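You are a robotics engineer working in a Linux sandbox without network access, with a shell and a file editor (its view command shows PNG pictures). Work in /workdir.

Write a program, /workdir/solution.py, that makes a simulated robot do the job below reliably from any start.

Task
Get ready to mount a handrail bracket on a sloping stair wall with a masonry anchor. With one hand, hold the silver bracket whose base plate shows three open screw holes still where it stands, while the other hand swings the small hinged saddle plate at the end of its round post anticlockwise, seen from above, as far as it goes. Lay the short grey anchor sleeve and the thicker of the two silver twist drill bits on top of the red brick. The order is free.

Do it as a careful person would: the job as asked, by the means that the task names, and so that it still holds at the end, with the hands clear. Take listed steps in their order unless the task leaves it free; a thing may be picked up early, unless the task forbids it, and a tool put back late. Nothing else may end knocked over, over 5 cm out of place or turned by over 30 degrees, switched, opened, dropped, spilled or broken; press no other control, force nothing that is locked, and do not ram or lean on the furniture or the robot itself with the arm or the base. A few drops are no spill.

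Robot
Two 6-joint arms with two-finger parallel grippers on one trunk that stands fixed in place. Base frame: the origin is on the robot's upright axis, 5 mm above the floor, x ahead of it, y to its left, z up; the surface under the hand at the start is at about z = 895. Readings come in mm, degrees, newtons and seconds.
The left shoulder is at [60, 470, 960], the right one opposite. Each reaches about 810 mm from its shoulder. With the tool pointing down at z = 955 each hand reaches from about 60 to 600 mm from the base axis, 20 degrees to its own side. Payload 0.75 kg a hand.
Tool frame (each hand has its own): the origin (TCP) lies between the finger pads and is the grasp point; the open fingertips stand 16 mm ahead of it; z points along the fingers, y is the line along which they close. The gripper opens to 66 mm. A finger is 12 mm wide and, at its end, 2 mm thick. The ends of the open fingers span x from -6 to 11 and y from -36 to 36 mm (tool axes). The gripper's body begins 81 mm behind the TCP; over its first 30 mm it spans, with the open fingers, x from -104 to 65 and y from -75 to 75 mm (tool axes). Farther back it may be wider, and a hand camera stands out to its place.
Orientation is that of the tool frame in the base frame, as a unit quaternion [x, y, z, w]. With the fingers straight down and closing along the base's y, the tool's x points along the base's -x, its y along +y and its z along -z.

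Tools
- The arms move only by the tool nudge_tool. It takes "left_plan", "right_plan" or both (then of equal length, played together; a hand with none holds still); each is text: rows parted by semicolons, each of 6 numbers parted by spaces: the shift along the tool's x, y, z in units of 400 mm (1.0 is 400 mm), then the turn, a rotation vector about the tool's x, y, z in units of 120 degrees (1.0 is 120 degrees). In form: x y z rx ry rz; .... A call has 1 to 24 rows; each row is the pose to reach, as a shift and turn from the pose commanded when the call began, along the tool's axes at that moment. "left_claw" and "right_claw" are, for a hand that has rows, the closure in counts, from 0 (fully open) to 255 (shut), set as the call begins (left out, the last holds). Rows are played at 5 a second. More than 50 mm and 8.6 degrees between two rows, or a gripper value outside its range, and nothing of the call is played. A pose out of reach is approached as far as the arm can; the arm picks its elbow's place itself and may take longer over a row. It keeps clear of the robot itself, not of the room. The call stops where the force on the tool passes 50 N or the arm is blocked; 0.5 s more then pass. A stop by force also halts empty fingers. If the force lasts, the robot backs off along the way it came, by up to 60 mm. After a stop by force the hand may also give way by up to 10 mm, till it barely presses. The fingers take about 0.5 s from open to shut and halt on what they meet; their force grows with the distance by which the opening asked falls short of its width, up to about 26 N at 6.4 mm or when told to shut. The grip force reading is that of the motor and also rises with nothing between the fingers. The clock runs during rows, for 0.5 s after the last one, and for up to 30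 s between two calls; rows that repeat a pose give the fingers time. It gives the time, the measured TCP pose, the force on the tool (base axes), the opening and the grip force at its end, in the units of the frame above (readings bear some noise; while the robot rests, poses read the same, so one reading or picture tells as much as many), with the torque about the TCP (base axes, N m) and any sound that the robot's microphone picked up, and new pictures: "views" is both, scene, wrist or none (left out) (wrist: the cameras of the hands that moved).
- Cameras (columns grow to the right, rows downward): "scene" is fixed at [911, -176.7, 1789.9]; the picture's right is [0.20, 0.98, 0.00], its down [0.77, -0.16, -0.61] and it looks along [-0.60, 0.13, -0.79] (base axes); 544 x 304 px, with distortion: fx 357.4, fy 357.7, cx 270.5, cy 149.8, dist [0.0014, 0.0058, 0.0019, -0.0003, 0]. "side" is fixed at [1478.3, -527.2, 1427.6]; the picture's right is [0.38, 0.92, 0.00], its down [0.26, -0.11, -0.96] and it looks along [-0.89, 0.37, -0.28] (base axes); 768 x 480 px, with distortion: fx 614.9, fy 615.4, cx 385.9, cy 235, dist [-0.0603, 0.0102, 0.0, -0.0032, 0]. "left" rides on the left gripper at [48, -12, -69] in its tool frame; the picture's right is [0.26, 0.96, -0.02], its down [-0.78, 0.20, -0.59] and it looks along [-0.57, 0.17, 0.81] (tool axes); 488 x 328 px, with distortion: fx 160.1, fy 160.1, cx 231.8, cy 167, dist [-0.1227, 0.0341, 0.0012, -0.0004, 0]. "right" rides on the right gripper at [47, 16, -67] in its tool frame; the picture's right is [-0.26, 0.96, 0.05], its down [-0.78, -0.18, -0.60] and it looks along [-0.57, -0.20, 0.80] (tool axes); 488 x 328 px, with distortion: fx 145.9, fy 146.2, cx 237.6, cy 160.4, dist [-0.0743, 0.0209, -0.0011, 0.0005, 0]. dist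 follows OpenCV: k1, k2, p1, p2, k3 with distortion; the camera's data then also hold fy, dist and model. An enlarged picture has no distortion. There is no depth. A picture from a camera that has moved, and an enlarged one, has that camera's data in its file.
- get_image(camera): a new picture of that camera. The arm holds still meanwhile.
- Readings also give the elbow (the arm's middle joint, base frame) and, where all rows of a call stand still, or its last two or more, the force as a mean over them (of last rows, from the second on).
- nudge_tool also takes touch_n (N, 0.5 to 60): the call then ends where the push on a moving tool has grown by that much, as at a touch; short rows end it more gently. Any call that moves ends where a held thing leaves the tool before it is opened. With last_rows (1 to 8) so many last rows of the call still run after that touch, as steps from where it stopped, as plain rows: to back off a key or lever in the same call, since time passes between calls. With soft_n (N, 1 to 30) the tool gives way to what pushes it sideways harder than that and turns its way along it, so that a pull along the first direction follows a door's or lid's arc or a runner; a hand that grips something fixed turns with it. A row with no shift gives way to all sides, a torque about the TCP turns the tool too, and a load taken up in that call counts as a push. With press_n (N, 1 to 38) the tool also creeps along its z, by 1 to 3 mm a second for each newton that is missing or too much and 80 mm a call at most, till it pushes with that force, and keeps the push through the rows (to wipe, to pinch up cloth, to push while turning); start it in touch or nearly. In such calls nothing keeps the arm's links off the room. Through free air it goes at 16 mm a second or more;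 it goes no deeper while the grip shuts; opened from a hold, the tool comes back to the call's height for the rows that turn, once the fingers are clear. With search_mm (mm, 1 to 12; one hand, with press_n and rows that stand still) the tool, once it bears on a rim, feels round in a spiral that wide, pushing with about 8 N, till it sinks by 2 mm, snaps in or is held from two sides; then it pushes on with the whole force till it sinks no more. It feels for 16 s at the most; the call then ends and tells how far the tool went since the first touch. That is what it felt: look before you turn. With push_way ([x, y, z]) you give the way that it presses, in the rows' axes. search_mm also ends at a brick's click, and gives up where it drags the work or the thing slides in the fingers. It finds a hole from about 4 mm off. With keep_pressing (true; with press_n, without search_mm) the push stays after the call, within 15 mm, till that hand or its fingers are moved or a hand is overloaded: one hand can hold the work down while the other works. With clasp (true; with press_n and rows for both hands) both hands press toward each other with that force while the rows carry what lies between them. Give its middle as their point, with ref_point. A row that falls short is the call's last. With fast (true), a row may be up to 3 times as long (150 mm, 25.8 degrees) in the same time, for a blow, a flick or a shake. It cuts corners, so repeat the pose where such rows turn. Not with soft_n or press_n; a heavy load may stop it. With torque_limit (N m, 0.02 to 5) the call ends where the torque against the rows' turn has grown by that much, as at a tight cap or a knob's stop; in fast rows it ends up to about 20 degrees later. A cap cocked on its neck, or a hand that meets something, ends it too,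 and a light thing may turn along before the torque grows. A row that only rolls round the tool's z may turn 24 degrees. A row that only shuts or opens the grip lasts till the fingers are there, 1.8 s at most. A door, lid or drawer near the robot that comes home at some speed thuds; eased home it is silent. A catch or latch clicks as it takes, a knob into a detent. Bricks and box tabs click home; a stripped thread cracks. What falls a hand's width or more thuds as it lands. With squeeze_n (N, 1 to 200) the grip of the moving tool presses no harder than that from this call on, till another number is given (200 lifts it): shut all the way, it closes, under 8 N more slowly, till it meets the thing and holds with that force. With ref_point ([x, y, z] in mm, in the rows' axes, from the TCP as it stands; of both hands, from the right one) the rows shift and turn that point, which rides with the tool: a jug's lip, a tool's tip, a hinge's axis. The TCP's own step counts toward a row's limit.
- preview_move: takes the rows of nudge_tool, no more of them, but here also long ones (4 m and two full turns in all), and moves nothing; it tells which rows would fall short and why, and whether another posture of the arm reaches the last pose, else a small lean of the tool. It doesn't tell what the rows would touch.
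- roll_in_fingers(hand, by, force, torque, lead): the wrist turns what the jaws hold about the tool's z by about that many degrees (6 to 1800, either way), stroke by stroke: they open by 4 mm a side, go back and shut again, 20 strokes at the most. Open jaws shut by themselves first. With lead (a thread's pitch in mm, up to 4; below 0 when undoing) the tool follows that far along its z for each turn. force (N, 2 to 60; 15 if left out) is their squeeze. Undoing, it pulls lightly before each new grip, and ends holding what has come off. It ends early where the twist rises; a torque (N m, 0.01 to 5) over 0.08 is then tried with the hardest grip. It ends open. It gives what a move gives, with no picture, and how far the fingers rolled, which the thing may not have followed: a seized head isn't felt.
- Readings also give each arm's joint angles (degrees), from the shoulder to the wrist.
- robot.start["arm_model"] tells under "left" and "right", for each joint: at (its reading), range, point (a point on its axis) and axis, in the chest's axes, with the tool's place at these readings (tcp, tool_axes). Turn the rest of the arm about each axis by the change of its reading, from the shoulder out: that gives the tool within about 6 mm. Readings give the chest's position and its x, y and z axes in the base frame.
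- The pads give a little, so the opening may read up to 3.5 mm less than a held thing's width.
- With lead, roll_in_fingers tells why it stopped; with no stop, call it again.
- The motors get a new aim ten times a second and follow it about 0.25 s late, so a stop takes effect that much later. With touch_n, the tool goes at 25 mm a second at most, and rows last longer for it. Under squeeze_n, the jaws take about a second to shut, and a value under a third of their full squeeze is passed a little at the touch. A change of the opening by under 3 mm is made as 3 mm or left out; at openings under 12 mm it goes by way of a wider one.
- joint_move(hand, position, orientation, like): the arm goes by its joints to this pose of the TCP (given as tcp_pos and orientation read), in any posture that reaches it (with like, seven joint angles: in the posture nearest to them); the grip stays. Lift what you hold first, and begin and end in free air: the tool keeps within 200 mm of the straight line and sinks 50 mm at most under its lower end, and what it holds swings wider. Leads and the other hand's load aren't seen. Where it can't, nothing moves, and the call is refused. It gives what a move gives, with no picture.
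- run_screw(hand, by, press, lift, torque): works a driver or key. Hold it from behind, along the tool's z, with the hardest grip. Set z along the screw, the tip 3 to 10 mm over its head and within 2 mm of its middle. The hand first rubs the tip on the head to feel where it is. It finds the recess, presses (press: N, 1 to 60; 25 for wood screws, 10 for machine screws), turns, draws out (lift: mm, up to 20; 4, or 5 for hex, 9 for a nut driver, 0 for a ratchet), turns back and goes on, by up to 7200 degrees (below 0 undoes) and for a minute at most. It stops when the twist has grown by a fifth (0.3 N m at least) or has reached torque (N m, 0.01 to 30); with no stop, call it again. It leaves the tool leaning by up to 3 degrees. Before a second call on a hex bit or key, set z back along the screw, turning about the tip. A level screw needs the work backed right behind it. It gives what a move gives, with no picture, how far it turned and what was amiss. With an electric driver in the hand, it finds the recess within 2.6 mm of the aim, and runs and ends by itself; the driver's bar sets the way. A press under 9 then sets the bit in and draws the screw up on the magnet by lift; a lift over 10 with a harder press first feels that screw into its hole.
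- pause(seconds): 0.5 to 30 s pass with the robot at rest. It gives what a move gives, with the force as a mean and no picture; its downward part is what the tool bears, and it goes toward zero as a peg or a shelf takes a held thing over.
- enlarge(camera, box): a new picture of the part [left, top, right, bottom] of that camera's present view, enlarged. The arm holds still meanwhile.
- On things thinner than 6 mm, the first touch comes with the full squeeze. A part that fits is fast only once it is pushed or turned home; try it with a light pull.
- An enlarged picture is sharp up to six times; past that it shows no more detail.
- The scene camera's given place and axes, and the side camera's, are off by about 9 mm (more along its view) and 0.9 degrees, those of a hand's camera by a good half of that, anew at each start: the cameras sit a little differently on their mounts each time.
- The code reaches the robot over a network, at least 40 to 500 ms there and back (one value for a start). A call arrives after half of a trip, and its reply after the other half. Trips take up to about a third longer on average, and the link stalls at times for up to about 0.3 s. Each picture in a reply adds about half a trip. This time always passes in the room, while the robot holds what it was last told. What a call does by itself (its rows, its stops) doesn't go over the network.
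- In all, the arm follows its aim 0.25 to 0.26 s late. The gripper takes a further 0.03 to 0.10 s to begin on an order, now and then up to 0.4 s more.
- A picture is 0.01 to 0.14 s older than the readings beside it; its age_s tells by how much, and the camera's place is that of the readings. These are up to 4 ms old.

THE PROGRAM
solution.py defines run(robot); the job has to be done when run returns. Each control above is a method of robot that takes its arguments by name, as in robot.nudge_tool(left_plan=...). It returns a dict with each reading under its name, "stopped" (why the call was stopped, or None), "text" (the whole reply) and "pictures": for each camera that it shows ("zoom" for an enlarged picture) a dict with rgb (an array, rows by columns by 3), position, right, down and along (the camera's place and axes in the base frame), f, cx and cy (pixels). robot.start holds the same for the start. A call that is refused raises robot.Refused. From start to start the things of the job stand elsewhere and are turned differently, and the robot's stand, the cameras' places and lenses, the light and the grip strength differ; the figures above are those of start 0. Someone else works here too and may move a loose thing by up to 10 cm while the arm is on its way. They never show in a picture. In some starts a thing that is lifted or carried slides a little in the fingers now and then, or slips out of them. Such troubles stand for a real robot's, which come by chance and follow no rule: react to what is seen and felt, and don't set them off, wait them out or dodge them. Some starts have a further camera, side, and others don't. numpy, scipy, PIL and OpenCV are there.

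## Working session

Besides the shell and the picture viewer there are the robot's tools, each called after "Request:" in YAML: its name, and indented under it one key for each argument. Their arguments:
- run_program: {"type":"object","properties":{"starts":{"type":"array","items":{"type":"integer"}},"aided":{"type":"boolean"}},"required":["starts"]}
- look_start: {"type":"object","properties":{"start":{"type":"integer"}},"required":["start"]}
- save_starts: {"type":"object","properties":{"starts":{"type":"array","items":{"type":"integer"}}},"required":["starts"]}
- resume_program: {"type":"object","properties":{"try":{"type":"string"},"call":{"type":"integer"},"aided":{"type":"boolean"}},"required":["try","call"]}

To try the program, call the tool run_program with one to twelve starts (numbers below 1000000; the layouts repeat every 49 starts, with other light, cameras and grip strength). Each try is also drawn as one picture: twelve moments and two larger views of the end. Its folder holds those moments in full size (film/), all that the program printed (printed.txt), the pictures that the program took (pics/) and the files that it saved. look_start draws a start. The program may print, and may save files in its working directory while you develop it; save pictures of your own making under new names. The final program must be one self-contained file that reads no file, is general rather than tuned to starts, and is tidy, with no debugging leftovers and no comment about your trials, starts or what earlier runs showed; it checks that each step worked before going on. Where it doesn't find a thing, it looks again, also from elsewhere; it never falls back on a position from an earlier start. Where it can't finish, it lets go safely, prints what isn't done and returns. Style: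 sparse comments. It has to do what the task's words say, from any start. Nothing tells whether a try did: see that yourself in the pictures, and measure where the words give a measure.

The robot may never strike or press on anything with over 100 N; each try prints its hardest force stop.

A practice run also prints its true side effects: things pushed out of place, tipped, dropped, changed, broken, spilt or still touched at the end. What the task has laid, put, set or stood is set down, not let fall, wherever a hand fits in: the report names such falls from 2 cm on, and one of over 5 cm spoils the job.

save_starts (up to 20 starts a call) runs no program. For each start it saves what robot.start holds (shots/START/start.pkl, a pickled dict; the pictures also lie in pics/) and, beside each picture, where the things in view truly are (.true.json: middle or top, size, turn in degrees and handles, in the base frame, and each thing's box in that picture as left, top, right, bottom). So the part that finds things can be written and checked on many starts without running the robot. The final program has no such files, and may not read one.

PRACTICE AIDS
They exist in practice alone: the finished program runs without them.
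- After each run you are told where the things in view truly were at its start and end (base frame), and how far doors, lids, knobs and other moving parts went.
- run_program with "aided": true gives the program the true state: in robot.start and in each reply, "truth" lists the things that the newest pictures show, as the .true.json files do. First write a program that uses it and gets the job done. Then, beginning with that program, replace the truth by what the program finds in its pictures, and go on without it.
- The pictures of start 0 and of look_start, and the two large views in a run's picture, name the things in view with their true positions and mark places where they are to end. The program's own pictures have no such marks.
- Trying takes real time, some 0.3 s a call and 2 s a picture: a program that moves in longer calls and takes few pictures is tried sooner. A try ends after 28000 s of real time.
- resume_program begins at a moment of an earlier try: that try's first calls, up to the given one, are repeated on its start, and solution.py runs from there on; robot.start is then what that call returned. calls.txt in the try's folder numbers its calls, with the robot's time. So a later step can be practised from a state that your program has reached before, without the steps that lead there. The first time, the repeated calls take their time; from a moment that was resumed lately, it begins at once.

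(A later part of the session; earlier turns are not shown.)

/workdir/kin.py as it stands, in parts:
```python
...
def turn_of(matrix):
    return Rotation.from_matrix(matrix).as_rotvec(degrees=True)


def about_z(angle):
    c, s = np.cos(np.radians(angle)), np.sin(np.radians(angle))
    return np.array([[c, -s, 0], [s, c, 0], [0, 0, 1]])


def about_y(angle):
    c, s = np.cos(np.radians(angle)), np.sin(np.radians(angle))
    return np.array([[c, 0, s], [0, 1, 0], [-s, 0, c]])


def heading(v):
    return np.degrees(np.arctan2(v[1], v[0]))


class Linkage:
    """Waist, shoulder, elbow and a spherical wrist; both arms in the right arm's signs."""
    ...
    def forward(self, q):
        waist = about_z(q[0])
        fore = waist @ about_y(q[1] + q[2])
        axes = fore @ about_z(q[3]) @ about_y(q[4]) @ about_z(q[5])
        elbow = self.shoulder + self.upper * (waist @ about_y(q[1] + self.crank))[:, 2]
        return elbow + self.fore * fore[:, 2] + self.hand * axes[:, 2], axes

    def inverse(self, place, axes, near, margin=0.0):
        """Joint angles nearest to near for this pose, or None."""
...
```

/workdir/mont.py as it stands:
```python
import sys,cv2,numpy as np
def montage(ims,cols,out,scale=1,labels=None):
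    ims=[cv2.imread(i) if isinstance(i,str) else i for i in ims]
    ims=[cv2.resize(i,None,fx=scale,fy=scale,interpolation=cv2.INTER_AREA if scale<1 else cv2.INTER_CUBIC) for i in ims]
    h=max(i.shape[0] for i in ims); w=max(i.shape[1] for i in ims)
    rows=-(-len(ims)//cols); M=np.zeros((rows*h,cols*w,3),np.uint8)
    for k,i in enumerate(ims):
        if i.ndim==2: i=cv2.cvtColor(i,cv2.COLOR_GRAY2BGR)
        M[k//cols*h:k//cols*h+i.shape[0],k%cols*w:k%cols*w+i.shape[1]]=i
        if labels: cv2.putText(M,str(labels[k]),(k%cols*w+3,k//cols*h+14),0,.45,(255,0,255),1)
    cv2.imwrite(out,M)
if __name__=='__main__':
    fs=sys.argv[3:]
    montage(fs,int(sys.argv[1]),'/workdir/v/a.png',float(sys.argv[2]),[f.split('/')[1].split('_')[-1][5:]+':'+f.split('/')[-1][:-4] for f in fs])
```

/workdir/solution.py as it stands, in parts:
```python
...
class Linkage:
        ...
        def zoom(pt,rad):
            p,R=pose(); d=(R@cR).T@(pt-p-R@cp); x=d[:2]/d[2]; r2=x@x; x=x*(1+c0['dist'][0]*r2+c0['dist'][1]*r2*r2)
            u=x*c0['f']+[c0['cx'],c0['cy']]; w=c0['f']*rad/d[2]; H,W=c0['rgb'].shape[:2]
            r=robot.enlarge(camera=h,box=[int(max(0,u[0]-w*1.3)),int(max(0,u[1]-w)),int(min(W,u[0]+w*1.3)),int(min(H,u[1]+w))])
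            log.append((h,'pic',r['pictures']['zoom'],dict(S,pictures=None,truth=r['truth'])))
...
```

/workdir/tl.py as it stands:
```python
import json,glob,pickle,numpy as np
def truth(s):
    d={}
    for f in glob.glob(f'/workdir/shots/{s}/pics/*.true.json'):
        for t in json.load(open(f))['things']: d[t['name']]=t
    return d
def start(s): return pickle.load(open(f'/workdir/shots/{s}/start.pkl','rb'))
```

View /workdir/v/a.png

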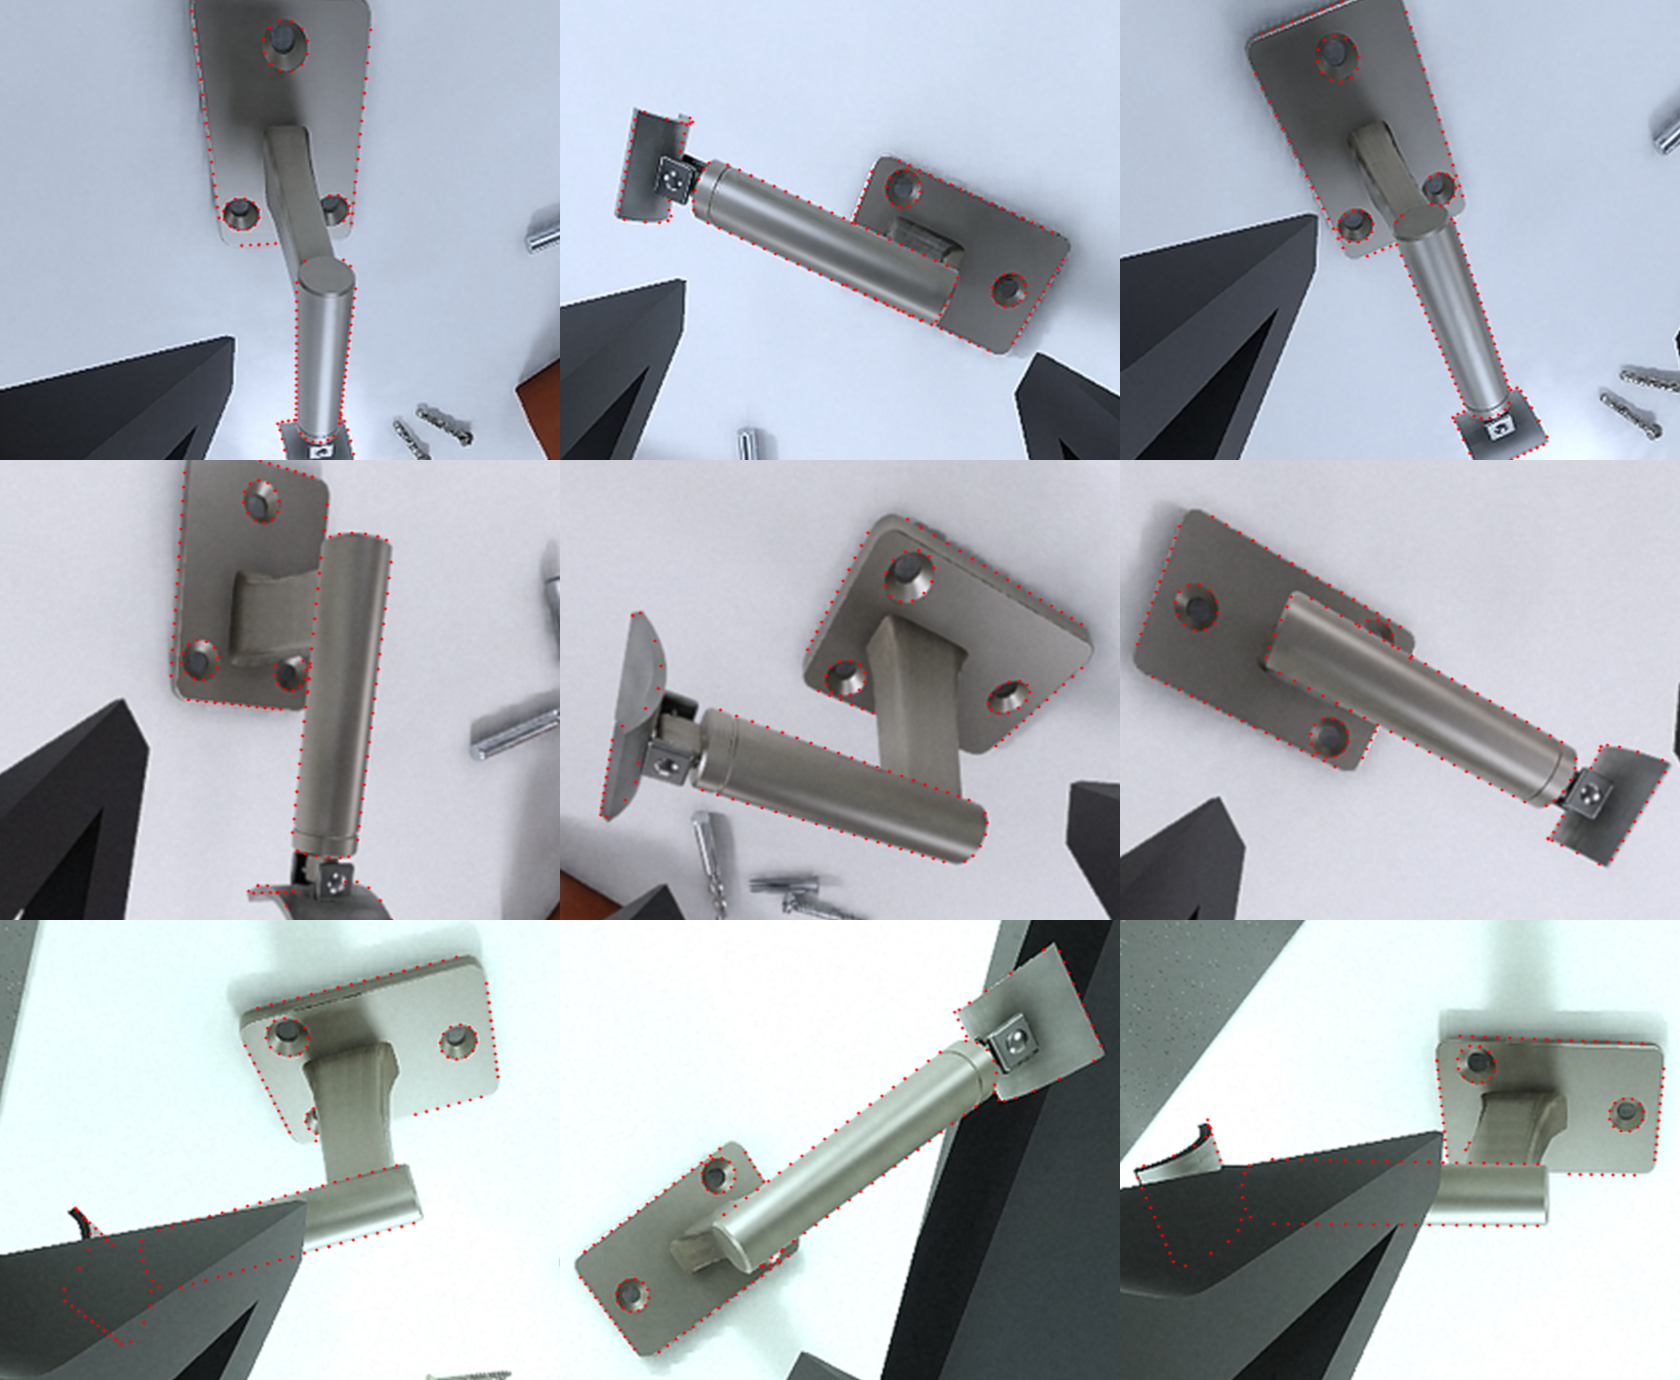

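```bash
cd /workdir
cat kin.py > solution.py; cat >> solution.py <<'E'
import pickle
def run(robot):
    T={t['name']:t for t in robot.start['truth']}
    S=dict(robot.start); log=[]
    z0=T['brick']['foot_top_z'][0]; k=np.array(T['brick']['centre'])
    h='left'
    L=Linkage(robot.start,h)
    def pose(): return np.array(S[h+'_tcp_pos']),Rotation.from_quat(S[h+'_orientation']).as_matrix()
    cmd=list(pose())
    q=L.inverse(*cmd,np.array([0,0,0,0,90,0]))
    def go(q1,tag,hold=0,**kw):
        nonlocal q
        p1,R1=L.forward(q1)
        n=int(max(1,np.ceil(np.linalg.norm(p1-cmd[0])/25),np.ceil(np.linalg.norm(q1-q)/5)))
        rows=[L.forward(q+(q1-q)*min(1,(i+1)/n)) for i in range(n+hold)]
        while rows:
            part,rows=rows[:24],rows[24:]
            r=robot.nudge_tool(**{h+'_plan':';'.join(' '.join('%.6f'%v for v in np.r_[cmd[1].T@(p-cmd[0])/400,turn_of(cmd[1].T@R)/120]) for p,R in part)},**kw)
            cmd[:]=part[-1]
        S.update(r); q=q1.copy()
        if r['stopped'] or 'short' in r['text']: print(tag,r['stopped'],[l for l in r['text'].split('\n') if 'short' in l])
        log.append((h,tag,q1.copy(),{k:v for k,v in r.items() if k not in('pictures','text','truth')}))
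    a=heading(k-L.shoulder)
    for tag,p,t in(('near',[420,330,z0+70],0),('far',[k[0],k[1],z0+170],25)):
        if t: go(L.inverse(np.array([420,330,z0+170.]),cmd[1],q),'up')
        q0=L.inverse(np.array(p,float),about_z(a)@about_y(180-t),q); go(q0,'to')
        if not t:
            for c in(0,100,170,215,255):
                go(q,'claw%d'%c,hold=2,left_claw=c); robot.enlarge(camera=h,box=[140,80,350,220]); print(c,S[h+'_gripper_width'])
        amp=np.array([.1,.25,.15,.15,.15,.15])
        for s in list(range(1,10))+list(range(10,-10,-1))+list(range(-10,8)): go(q0+s*amp,tag)
    for off in(0,88):
        p=k+about_z(T['brick']['yaw'])[:,0]*off; R=about_z(a)@about_y(155)
        for dz in(50,30,25,20,15,10,5,0,-5,-10,-15,-20,-25,50):
            go(L.inverse(np.array([p[0],p[1],z0+65+dz])-16*R[:,2],R,q),'brick')
            m=pose(); print(off,dz,np.round(m[0]+16*m[1][:,2]-[p[0],p[1],z0+65],1),S[h+'_wrist_force'])
    pickle.dump((dict(robot.start),log),open('log.pkl','wb'))
E
```

```text
(no output)
```

Request:
run_program:
  starts: [2]
  aided: true

```text
start 2: the program ran to its end; ended at 135 s after 135 calls; force stops 0; side effects: none; picture: runs/006_start2/film.png
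truly, at the start (base frame, mm): bare handrail bracket middle [299.0, 107.0, 939.0], turned 160.0 degrees; bracket saddle middle [277.0, 45.0, 968.0], turned to -0.0 degrees (shut -40.0, open 40.0); lead anchor middle [467.0, 244.0, 907.0], turned -118.0 degrees; brick middle [615.0, 229.0, 935.0], turned 91.0 degrees; thick masonry bit middle [495.0, 217.0, 906.0], turned -34.0 degrees; drill speed slider middle [449.0, -406.0, 1145.0], slid to 0.0 (shut 0.0, open 12.0); hammer drill middle [454.0, -400.0, 1043.0], turned 146.0 degrees; drill direction switch middle [462.0, -387.0, 1083.0], slid to -0.0 (shut -5.0, open 5.0); drill trigger middle [472.0, -372.0, 1065.0], slid to -0.0 (shut 0.0, open 8.0); drill mode collar middle [485.0, -352.0, 1112.0], turned to 45.0 degrees (shut 0.0, open 90.0); drill chuck middle [504.0, -324.0, 1112.0], turned to 0.0 degrees (shut 0.0, open 150.0); safety goggles middle [397.0, -601.0, 936.0], turned 104.0 degrees; pointed pan-head screw middle [463.0, 290.0, 907.0], turned 24.0 degrees; battery pack middle [466.0, -381.0, 927.0], turned 146.0 degrees; pack release button middle [499.0, -332.0, 922.0], turned to -0.0 degrees (shut 0.0, open 12.0); covered handrail bracket middle [632.0, -580.0, 939.0], turned -161.0 degrees
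truly, at the end (base frame, mm): bare handrail bracket middle [299.0, 107.0, 939.0], turned 160.0 degrees; bracket saddle middle [277.0, 45.0, 968.0], turned to -0.0 degrees (shut -40.0, open 40.0); lead anchor middle [467.0, 244.0, 907.0], turned -118.0 degrees; brick middle [619.0, 227.0, 935.0], turned 90.0 degrees; thick masonry bit middle [495.0, 217.0, 906.0], turned -34.0 degrees; drill speed slider middle [449.0, -406.0, 1145.0], slid to 0.0 (shut 0.0, open 12.0); hammer drill middle [454.0, -400.0, 1043.0], turned 146.0 degrees; pointed pan-head screw middle [463.0, 290.0, 907.0], turned 24.0 degrees; drill direction switch middle [462.0, -387.0, 1083.0], slid to -0.0 (shut -5.0, open 5.0); cross-head screwdriver middle [708.0, 415.0, 916.0], turned 180.0 degrees; drill trigger middle [472.0, -372.0, 1065.0], slid to -0.0 (shut 0.0, open 8.0); drill mode collar middle [485.0, -352.0, 1112.0], turned to 45.0 degrees (shut 0.0, open 90.0); drill chuck middle [504.0, -324.0, 1112.0], turned to 0.0 degrees (shut 0.0, open 150.0); hammer middle [823.0, 306.0, 918.0], turned -74.0 degrees; safety goggles middle [397.0, -601.0, 936.0], turned 104.0 degrees; machine screw middle [537.0, 58.0, 906.0], turned 81.0 degrees
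truly, parts that move: bracket saddle turns from -40 (shut) to 40 (open) degrees: -0 at the start, -0 to -0 on the way, -0 at the end; drill speed slider slides from 0 (shut) to 12 (open) mm: 0 at the start, 0 to 0 on the way, 0 at the end; drill direction switch slides from -5 (shut) to 5 (open) mm: -0 at the start, -0 to -0 on the way, -0 at the end; drill trigger slides from 0 (shut) to 8 (open) mm: -0 at the start, -0 to -0 on the way, -0 at the end; drill mode collar turns from 0 (shut) to 90 (open) degrees: 45 at the start, 45 to 45 on the way, 45 at the end; drill chuck turns from 0 (shut) to 150 (open) degrees: 0 at the start, 0 to 0 on the way, 0 at the end; pack release button turns from 0 (shut) to 12 (open) degrees: -0 at the start, -0 to -0 on the way, -0 at the end
0 66.0
100 40.0
170 22.0
215 10.0
255 0.0
0 50 [ 2.8  0.6 28. ] [30.7, -11.8, 7.4]
0 30 [2.3 0.1 9.9] [28.0, -11.6, 6.0]
0 25 [2.2 0.2 7.8] [26.7, -10.7, 7.8]
0 20 [2.1 0.3 8. ] [27.2, -11.1, 8.8]
0 15 [2.2 0.3 7.9] [22.4, -8.6, 11.0]
0 10 [2.2 0.3 8. ] [20.3, -7.9, 12.1]
0 5 [2.2 0.5 8. ] [17.9, -7.4, 14.6]
0 0 [2.5 0.3 8. ] [16.7, -7.3, 17.5]
0 -5 [2.9 0.2 8.2] [15.3, -4.9, 18.3]
0 -10 [2.9 0.2 8.1] [14.2, -6.0, 19.8]
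0 -15 [3.4 0.1 8.2] [12.3, -5.2, 21.9]
0 -20 [4.  0.  8.4] [13.3, -5.5, 24.6]
0 -25 [ 4.8 -0.8  8.4] [12.6, -5.4, 26.9]
0 50 [ 0.3  1.  48.2] [-25.2, 11.4, -9.8]
88 50 [ 2.6 -1.1 29.7] [26.0, -7.2, 6.4]
88 30 [ 1.1 -0.4 11.2] [25.4, -7.3, 4.2]
88 25 [ 1.2 -0.1  8. ] [25.5, -5.9, 5.2]
88 20 [ 1.3 -0.   8.1] [21.9, -5.4, 7.7]
88 15 [1.2 0.1 8.1] [20.1, -4.3, 9.7]
88 10 [1.6 0.  8.2] [17.1, -4.8, 11.1]
88 5 [ 2.1 -0.1  8. ] [16.6, -3.5, 13.7]
88 0 [ 2.8 -0.1  8.1] [14.2, -3.9, 14.9]
88 -5 [ 3.3 -0.4  8.2] [13.0, -3.4, 18.0]
88 -10 [ 3.3 -0.3  8.3] [11.5, -2.7, 19.3]
88 -15 [ 4.1 -0.2  8.5] [11.5, -2.7, 22.9]
88 -20 [ 4.5 -0.3  8.4] [11.2, -1.0, 24.9]
88 -25 [ 6.9 -0.6  8.4] [10.7, -2.0, 26.9]
88 50 [-0.8  0.3 42.5] [-17.9, 4.1, -8.2]
```

```bash
cd /workdir; cat > an1.py <<'E'
import pickle,numpy as np,cv2,glob
from kin import *
run=sorted(glob.glob('runs/*'))[-1]
st,log=pickle.load(open(run+'/log.pkl','rb')); h='left'; L=Linkage(st,h)
img=np.full((2*280+330,6*280,3),255,np.uint8); amp=np.array([.1,.25,.15,.15,.15,.15])
for r_,tg in enumerate(('near','far')):
    Q=np.array([q for _,t,q,r in log if t==tg]); M=np.array([L.inverse(np.array(r[h+'_tcp_pos']),L.forward(np.array(r[h+'_joint angles'])[L.used]*L.signs)[1],q) for _,t,q,r in log if t==tg])
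    c=(Q.max(0)+Q.min(0))/2
    for j in range(6):
        f=lambda a,b:(int(j*280+140+(a-c[j])/amp[j]*11),int(r_*280+160-(b-c[j])/amp[j]*11))
        cv2.line(img,f(Q[:,j].min(),Q[:,j].min()),f(Q[:,j].max(),Q[:,j].max()),(180,180,180))
        for i in range(len(Q)-1): cv2.line(img,f(Q[i,j],M[i,j]),f(Q[i+1,j],M[i+1,j]),(0,0,255) if Q[i+1,j]>Q[i,j] else (255,0,0)); cv2.circle(img,f(Q[i,j],M[i,j]),2,(0,0,0),-1)
for i,f in enumerate(sorted(glob.glob(run+'/pics/*zoom.png'))[::2]): 
    z=cv2.imread(f); z=np.uint8(255*(z/255.)**.6); img[562:562+z.shape[0],i*500:i*500+z.shape[1]]=z
cv2.imwrite('v/a.png',img)
E
python3 an1.py
```

```text
(no output)
```

View /workdir/v/a.png

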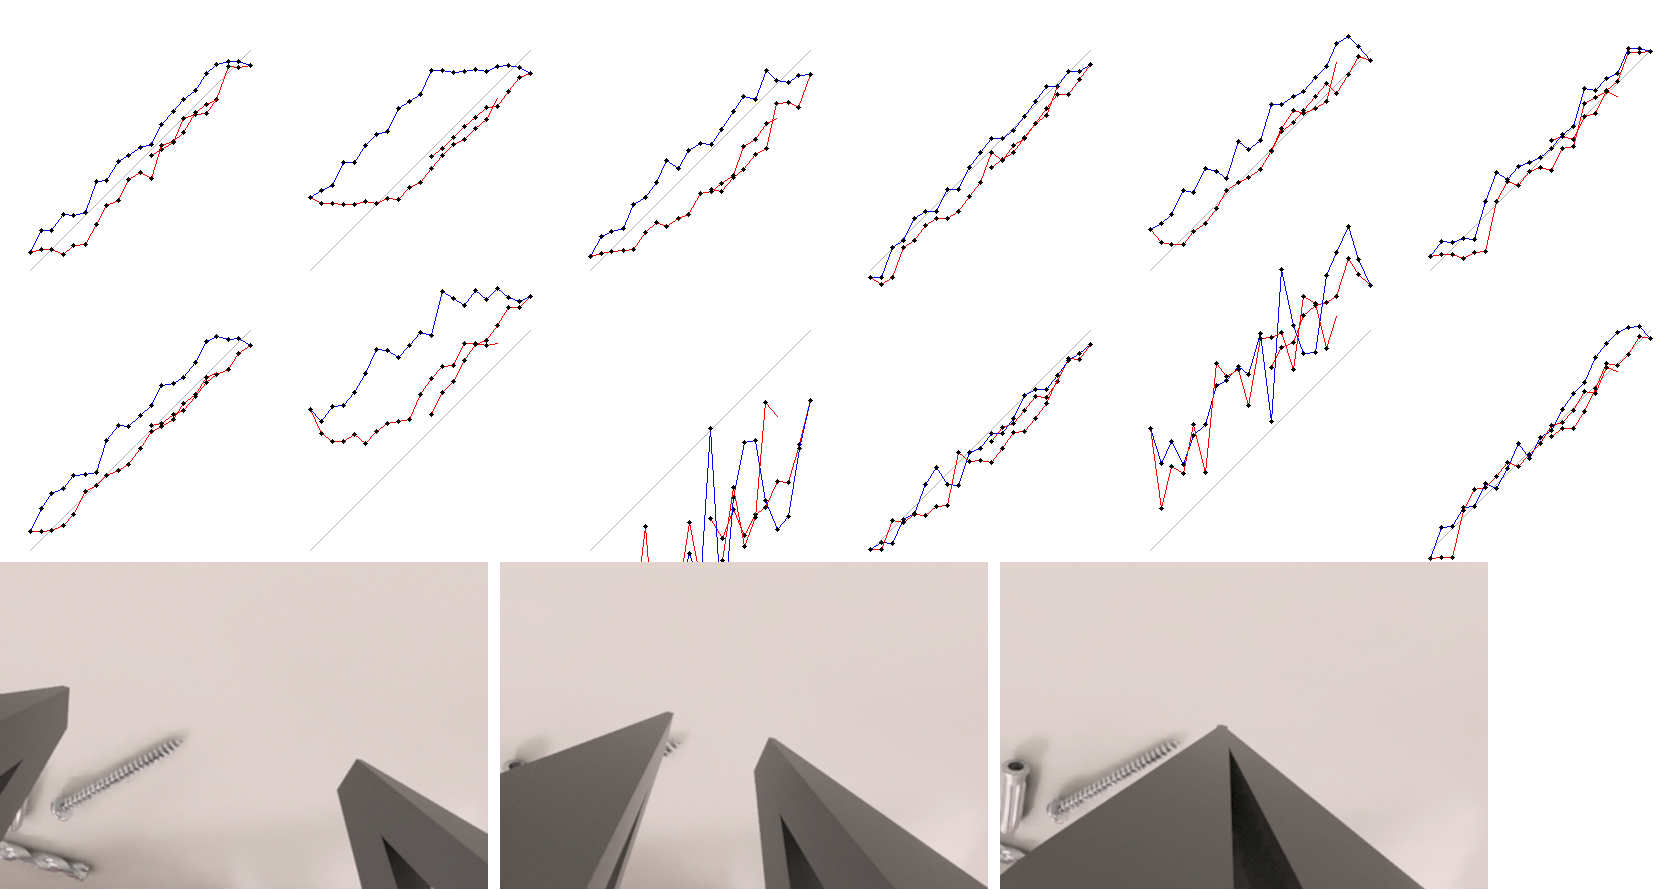

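```bash
cd /workdir
cat > an1.py <<'E'
import pickle,numpy as np,cv2,glob
from kin import *
np.set_printoptions(precision=2,suppress=True,linewidth=200)
def J(L,q):
    p,R=L.forward(q); out=[]
    for j in range(6):
        d=np.zeros(6); d[j]=.01; p1,R1=L.forward(q+d); out.append(np.r_[(p1-p)/1000/np.radians(.01),turn_of(R1@R.T)/.01])
    return np.array(out)
for run,h in(('runs/006_start2','left'),('runs/005_start1','right')):
    st,log=pickle.load(open(run+'/log.pkl','rb')); L=Linkage(st,h); D=[]
    for hh,t,q,r in log:
        if hh!=h or t=='pic': continue
        m=np.array(r[h+'_joint angles'])[L.used]*L.signs
        tau=J(L,m)@np.r_[r[h+'_wrist_force'],r[h+'_wrist_torque']]
        e=r[h+'_tcp_pos']-L.forward(q)[0]
        p,R=L.forward(m); g=J(L,m)@np.r_[0,0,-1,np.cross(-.1*R[:,2],[0,0,-1])]
        D.append((t,q-m,tau,about_z(-q[0])@e,q,g))
    if h=='left':
        for d in [d for d in D if d[0]=='far'][8:34:2]: print(d[1],d[2].round(1),d[3].round(1),d[4][2].round())
    E=np.array([d[1] for d in D if d[4][2]>45]); Tq=np.array([d[2] for d in D if d[4][2]>45]); G=np.array([d[5] for d in D if d[4][2]>45])
    for j in range(6):
        A=np.c_[Tq[:,j],G[:,j],np.ones(len(E))]; c=np.linalg.lstsq(A,E[:,j],rcond=1e-4)[0]; print(j,c,(A@c-E[:,j]).std().round(2),E[:,j].std().round(2))
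E
python3 an1.py
```

```text
[ 0.12 -0.68  1.25  0.25 -0.82 -0.05] [-0.2 -0.1  1.4 -0.2  1.8 -0. ] [ 0.6 -2.1 -0.3] 32.0
[ 0.02 -0.78  1.35  0.15 -1.12 -0.15] [0.2 5.1 7.8 0.1 6.8 0. ] [ 0.2 -0.3 -1.7] 32.0
[-0.18 -1.48  1.85  0.15 -1.32 -0.35] [ 0.3 -3.8 -4.8  0.2 -3.7  0. ] [ 1.4  1.9 -5.7] 31.0
[-0.18 -2.18  0.85  0.05 -0.52 -0.35] [ 0.3 -3.5 -6.4  0.2 -6.  -0. ] [  3.    2.  -18.6] 31.0
[-0.18 -2.38  1.05  0.15 -1.02 -0.15] [ 0.7  0.6 -1.1  0.3 -1.8  0. ] [  2.3   1.7 -19.8] 31.0
[-0.18 -2.18  0.25  0.05 -0.32  0.05] [ 0.3 -2.  -5.3  0.2 -5.7  0. ] [  3.2   2.  -22.8] 30.0
[-0.28 -2.48  1.65  0.05 -1.22  0.05] [ 0.1 -3.5 -6.6  0.1 -6.5  0. ] [  3.1   2.3 -18. ] 30.0
[-0.28 -2.88  2.15  0.15 -1.42 -0.05] [ 0.  -3.5 -6.6  0.1 -6.6 -0. ] [  4.1   2.6 -19.3] 30.0
[-0.18 -2.58  1.15 -0.15 -0.92 -0.15] [ 0.4 -3.2 -6.3  0.1 -6.4  0. ] [  4.5   2.5 -21.9] 30.0
[-0.28 -2.48  0.95  0.05 -0.82 -0.15] [ 0.4 -1.3 -4.4  0.1 -5.1  0. ] [  4.5   2.6 -22.2] 29.0
[-0.28 -2.78  1.85  0.05 -1.22 -0.15] [ 0.5 -2.5 -5.9  0.2 -6.3 -0. ] [  4.9   2.8 -20. ] 29.0
[-0.08 -2.48  0.95  0.15 -0.62  0.25] [ 0.8 -3.4 -7.   0.3 -7.2  0.1] [  5.1   0.3 -21.8] 29.0
[ 0.12 -1.58  0.65  0.05 -0.62 -0.05] [-0.7  5.4  5.5 -0.2  3.7 -0. ] [  2.9  -1.  -14.2] 29.0
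0 [-0.25  0.   -0.04] 0.1 0.13
1 [ -0.28 -11.     3.93] 0.56 1.1
2 [-0.11 -2.75  0.95] 0.25 0.54
3 [-0.42 -6.14  0.13] 0.11 0.14
4 [ 0.02 -4.35 -0.21] 0.24 0.27
5 [-1.02  0.   -0.08] 0.15 0.16
0 [-0.04  0.    0.1 ] 0.15 0.16
1 [-0.    1.53 -2.08] 0.84 0.84
2 [-0.07 -6.9   2.41] 0.27 0.39
3 [-0.08 -1.93 -0.14] 0.2 0.21
4 [-0.   -4.27 -0.  ] 0.27 0.28
5 [-1.89 -0.    0.26] 0.19 0.23
```

```bash
cd /workdir
cat > fing.py <<'E'
import pickle,numpy as np,cv2,json,glob
from kin import *
from tl import *
from scipy.optimize import least_squares
from scipy.ndimage import map_coordinates
from mont import montage
np.set_printoptions(precision=2,suppress=True,linewidth=200)
def seg(a,b,n):
    a,b=np.array(a,float),np.array(b,float); t=(np.arange(n)+.5)/n
    return a+np.outer(t,b-a),np.tile((b-a)/np.linalg.norm(b-a),(n,1))
def model(g,w):
    xa,xb,t,ka,kb,ky=g; c=[]
    for s in(-1,1):
        c+=[seg([xa-1,s*w/2,16],[xb+1,s*w/2,16],6),seg([xb-kb,s*w/2,15],[xb-kb*26,s*w/2,-10],12),seg([xa+ka,s*(w/2+t+ky),15],[xa+ka*20,s*(w/2+t+ky*20),-4],12),seg([xa+ka*3,s*w/2,13],[xa+ka*20,s*w/2,-4],6),seg([xa,s*(w/2+.3),16],[xa,s*(w/2+.7),16],2)]
    return np.vstack([x[0] for x in c]),np.vstack([x[1] for x in c])
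class V:
    def __init__(s,pic,p,quat,w):
        s.rgb=pic['rgb']; s.f,s.c=np.array([pic['f'],pic.get('fy',pic['f'])]),np.array([pic['cx'],pic['cy']]); s.d=pic.get('dist',np.zeros(5)); s.wd=w
        B=Rotation.from_quat(quat).as_matrix()
        s.A=B.T@np.c_[pic['right'],pic['down'],pic['along']]; s.e=B.T@(np.array(pic['position'])-p); s.x=np.zeros(3)
        s.g=cv2.GaussianBlur(s.rgb.astype(np.float32).mean(2),(0,0),.6)
    def proj(s,p,x):
        d=(p-s.e-x)@s.A; a,b=d[...,0]/d[...,2],d[...,1]/d[...,2]; r=a*a+b*b; k1,k2,p1,p2,_=s.d; k=1+k1*r+k2*r*r
        return np.stack([a*k+2*p1*a*b+p2*(r+2*a*a),b*k+p1*(r+2*b*b)+2*p2*a*b],-1)*s.f+s.c
    def normals(s,P):
        p,t=model(P,s.wd); u=s.proj(p,s.x); tt=s.proj(p+.1*t,s.x)-u
        n=np.c_[-tt[:,1],tt[:,0]]; n/=np.linalg.norm(n,axis=1)[:,None]; return p,u,n
    def match(s,P,reach):
        p,u,n=s.normals(P)
        o=np.arange(-reach,reach+.01,.125); q=u[:,None]+n[:,None]*o[None,:,None]
        pr=map_coordinates(s.g,[q[...,1],q[...,0]],order=1,mode='nearest'); gr=np.abs(pr[:,8:]-pr[:,:-8]); o=o[4:-4]
        k=(gr*np.exp(-.5*(o/reach)**2)).argmax(1)
        s.w=np.minimum(gr[np.arange(len(k)),k]/10,1); s.m=u+n*o[k][:,None]; s.n=n
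        for f,sg in enumerate((-1,1)):
            if sg*(s.e+s.x)[1]>s.wd/2: s.w[f*38:f*38+18]=0
            if s.wd<20: s.w[f*38:f*38+18]=0
    def res(s,P,x): return s.w*((s.proj(model(P,s.wd)[0],x)-s.m)*s.n).sum(1)
    def coarse(s,P):
        p,u,n=s.normals(P); g=cv2.GaussianBlur(s.g,(0,0),s.f[0]/100); gx,gy=cv2.Sobel(g,-1,1,0)/8,cv2.Sobel(g,-1,0,1)/8; m=np.hypot(gx,gy)+5; gx/=m; gy/=m
        G=np.array([[i,j,k] for i in range(-12,13) for j in range(-12,13) for k in range(-30,31,2)])@s.A.T
        u=s.proj(p[None]-G[:,None],0); i=np.clip(u[...,1].round().astype(int),0,g.shape[0]-1); j=np.clip(u[...,0].round().astype(int),0,g.shape[1]-1)
        sc=(np.abs(gx[i,j]*n[:,0]+gy[i,j]*n[:,1])-np.abs(gx[i,j]*n[:,1]-gy[i,j]*n[:,0])).mean(1); s.x=G[sc.argmax()]; s.score=sc.max()
    def draw(s,P,k=3):
        k=k if s.f[0]<200 else 1.4
        im=cv2.resize(s.rgb[...,::-1],None,fx=k,fy=k,interpolation=cv2.INTER_CUBIC); U=s.proj(model(P,s.wd)[0],s.x)
        for u in U: cv2.circle(im,tuple(np.int32((u+.5)*k*4-2)),4,(0,0,255),-1,cv2.LINE_AA,2)
        c=np.int32((U.min(0)+U.max(0))/2*k); return cv2.getRectSubPix(im,(600,260),(float(c[0]),float(c[1])))
vs=[]
for i in range(39):
    s=start(i)
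    for h in('left','right'): vs.append(V(s['pictures'][h],s[h+'_tcp_pos'],s[h+'_orientation'],66))
P=np.array([5,-5,1,.15,.15,.45])
for v in vs: v.coarse(P)
run='runs/006_start2'; st,log=pickle.load(open(run+'/log.pkl','rb')); zs=[]
for f,l in zip(sorted(glob.glob(run+'/pics/*zoom.png')),[l for l in log if l[1].startswith('claw')]):
    pic=json.load(open(f[:-3]+'json')); pic['rgb']=cv2.imread(f)[...,::-1]; r=l[3]
    zs.append(V(pic,r['left_tcp_pos'],r['left_orientation'],r['left_gripper_width'])); zs[-1].x=vs[4].x
for it in range(14):
    r=4 if it<5 else 2
    for v in vs:
        v.match(P,r); v.x=least_squares(lambda x:v.res(P,x),v.x,loss='cauchy',f_scale=.5).x
    for v in zs: v.match(P,r*2)
    mx=np.mean([v.x@v.A for v in vs],0); 
    x=least_squares(lambda x:np.concatenate([v.res(x[:6],v.x+x[9:]) for v in vs]+[3*v.res(x[:6],x[6:9]) for v in zs]+[[100*(x[0]+x[1])]]),np.r_[P,zs[0].x,0,0,0],loss='soft_l1',f_scale=.5).x
    P=x[:6]
    for v in zs: v.x=x[6:9]
    for v in vs: v.x=v.x+x[9:]
X=np.array([v.x for v in vs]); C=np.array([v.x@v.A for v in vs])
print(P,'mean',X.mean(0),'cam frame mean',C.mean(0),'sd',C.std(0),'max',abs(C).max(0),vs[4].x,zs[0].x,min(v.score for v in vs))
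E=np.array([v.e+v.x for v in vs]); print('true eye',E[::2].mean(0),E[::2].std(0),E[1::2].mean(0),E[1::2].std(0)); E=np.array([v.e for v in vs]); print('told',E[::2].mean(0),E[::2].std(0),'f',min(v.f[0] for v in vs),max(v.f[0] for v in vs),set(v.rgb.shape for v in vs))
montage([v.draw(P) for v in zs[:3]+vs[2:5]],3,'v/a.png')
E
time python3 fing.py
```

```text
[ 5.1  -5.1   0.75  0.25  0.17  0.35] mean [-3.55  0.14 -0.16] cam frame mean [0.17 2.9  1.88] sd [3.04 3.27 6.46] max [ 8.6  11.53 17.75] [-5.66  3.88 14.87] [-5.81  3.32 14.65] 0.3982716138742285
true eye [ 45.83 -13.18 -67.17] [5.66 4.45 6.54] [ 46.35  13.47 -65.45] [5.75 4.76 4.57]
told [ 49.21 -13.49 -66.73] [3.83 3.51 2.09] f 134.0 219.7 {(328, 488, 3)}
real	0m27.082s
user	0m31.211s
sys	0m1.261s
```

View /workdir/v/a.png

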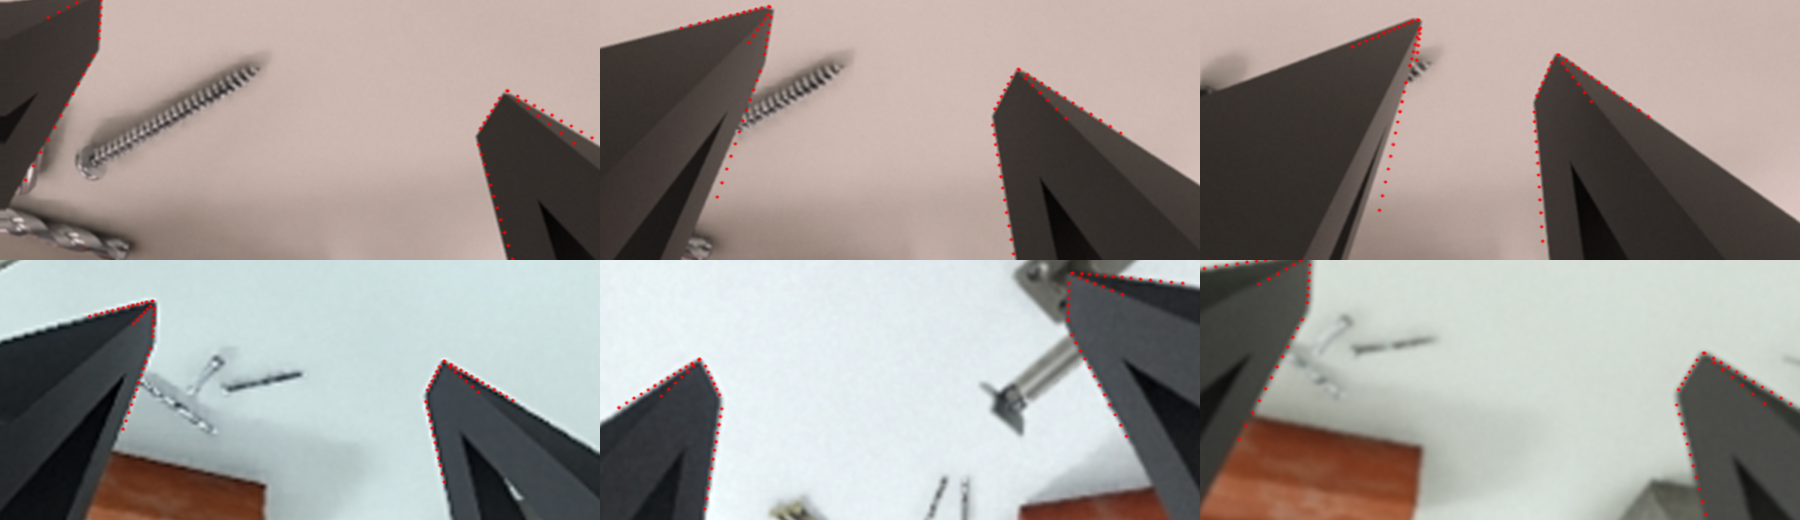

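```bash
cd /workdir; python3 - <<'E'
s=open('fing.py').read()
s=s.replace("xa,xb,t,ka,kb,ky=g; c=[]","xa,xb,t,ka,kb,ky,ki,yi=g; c=[]")
s=s.replace("    return np.vstack([x[0] for x in c]),np.vstack([x[1] for x in c])\nclass","    p=np.vstack([x[0] for x in c]); p[:,1]+=np.repeat([-1,1],38)*(yi+ki*(16-p[:,2]))\n    return p,np.vstack([x[1] for x in c])\nclass")
s=s.replace("P=np.array([5,-5,1,.15,.15,.45])","P=np.array([8.5,-2,1,.25,.17,.35,.05,0])").replace("x[:6]","x[:8]").replace("x[9:]","x[11:]").replace("x[6:9]","x[8:11]").replace("100*(x[0]+x[1])","100*(x[0]+x[1]-6.4)").replace("range(14)","range(24)")
open('fing.py','w').write(s)
E
python3 fing.py
```

```text
[ 8.22 -1.82  1.03  0.2   0.35  0.35  0.09 -0.02] mean [-0.4   0.06 -0.29] cam frame mean [ 0.07  0.46 -0.08] sd [3.01 3.15 6.57] max [ 8.13  7.69 20.26] [-2.55  3.54 14.76] [-2.41  3.07 14.44] 0.43562831621549347
true eye [ 48.98 -13.62 -67.34] [5.84 4.55 6.42] [ 49.51  13.74 -65.54] [5.92 4.84 4.59]
told [ 49.21 -13.49 -66.73] [3.83 3.51 2.09] f 134.0 219.7 {(328, 488, 3)}
```

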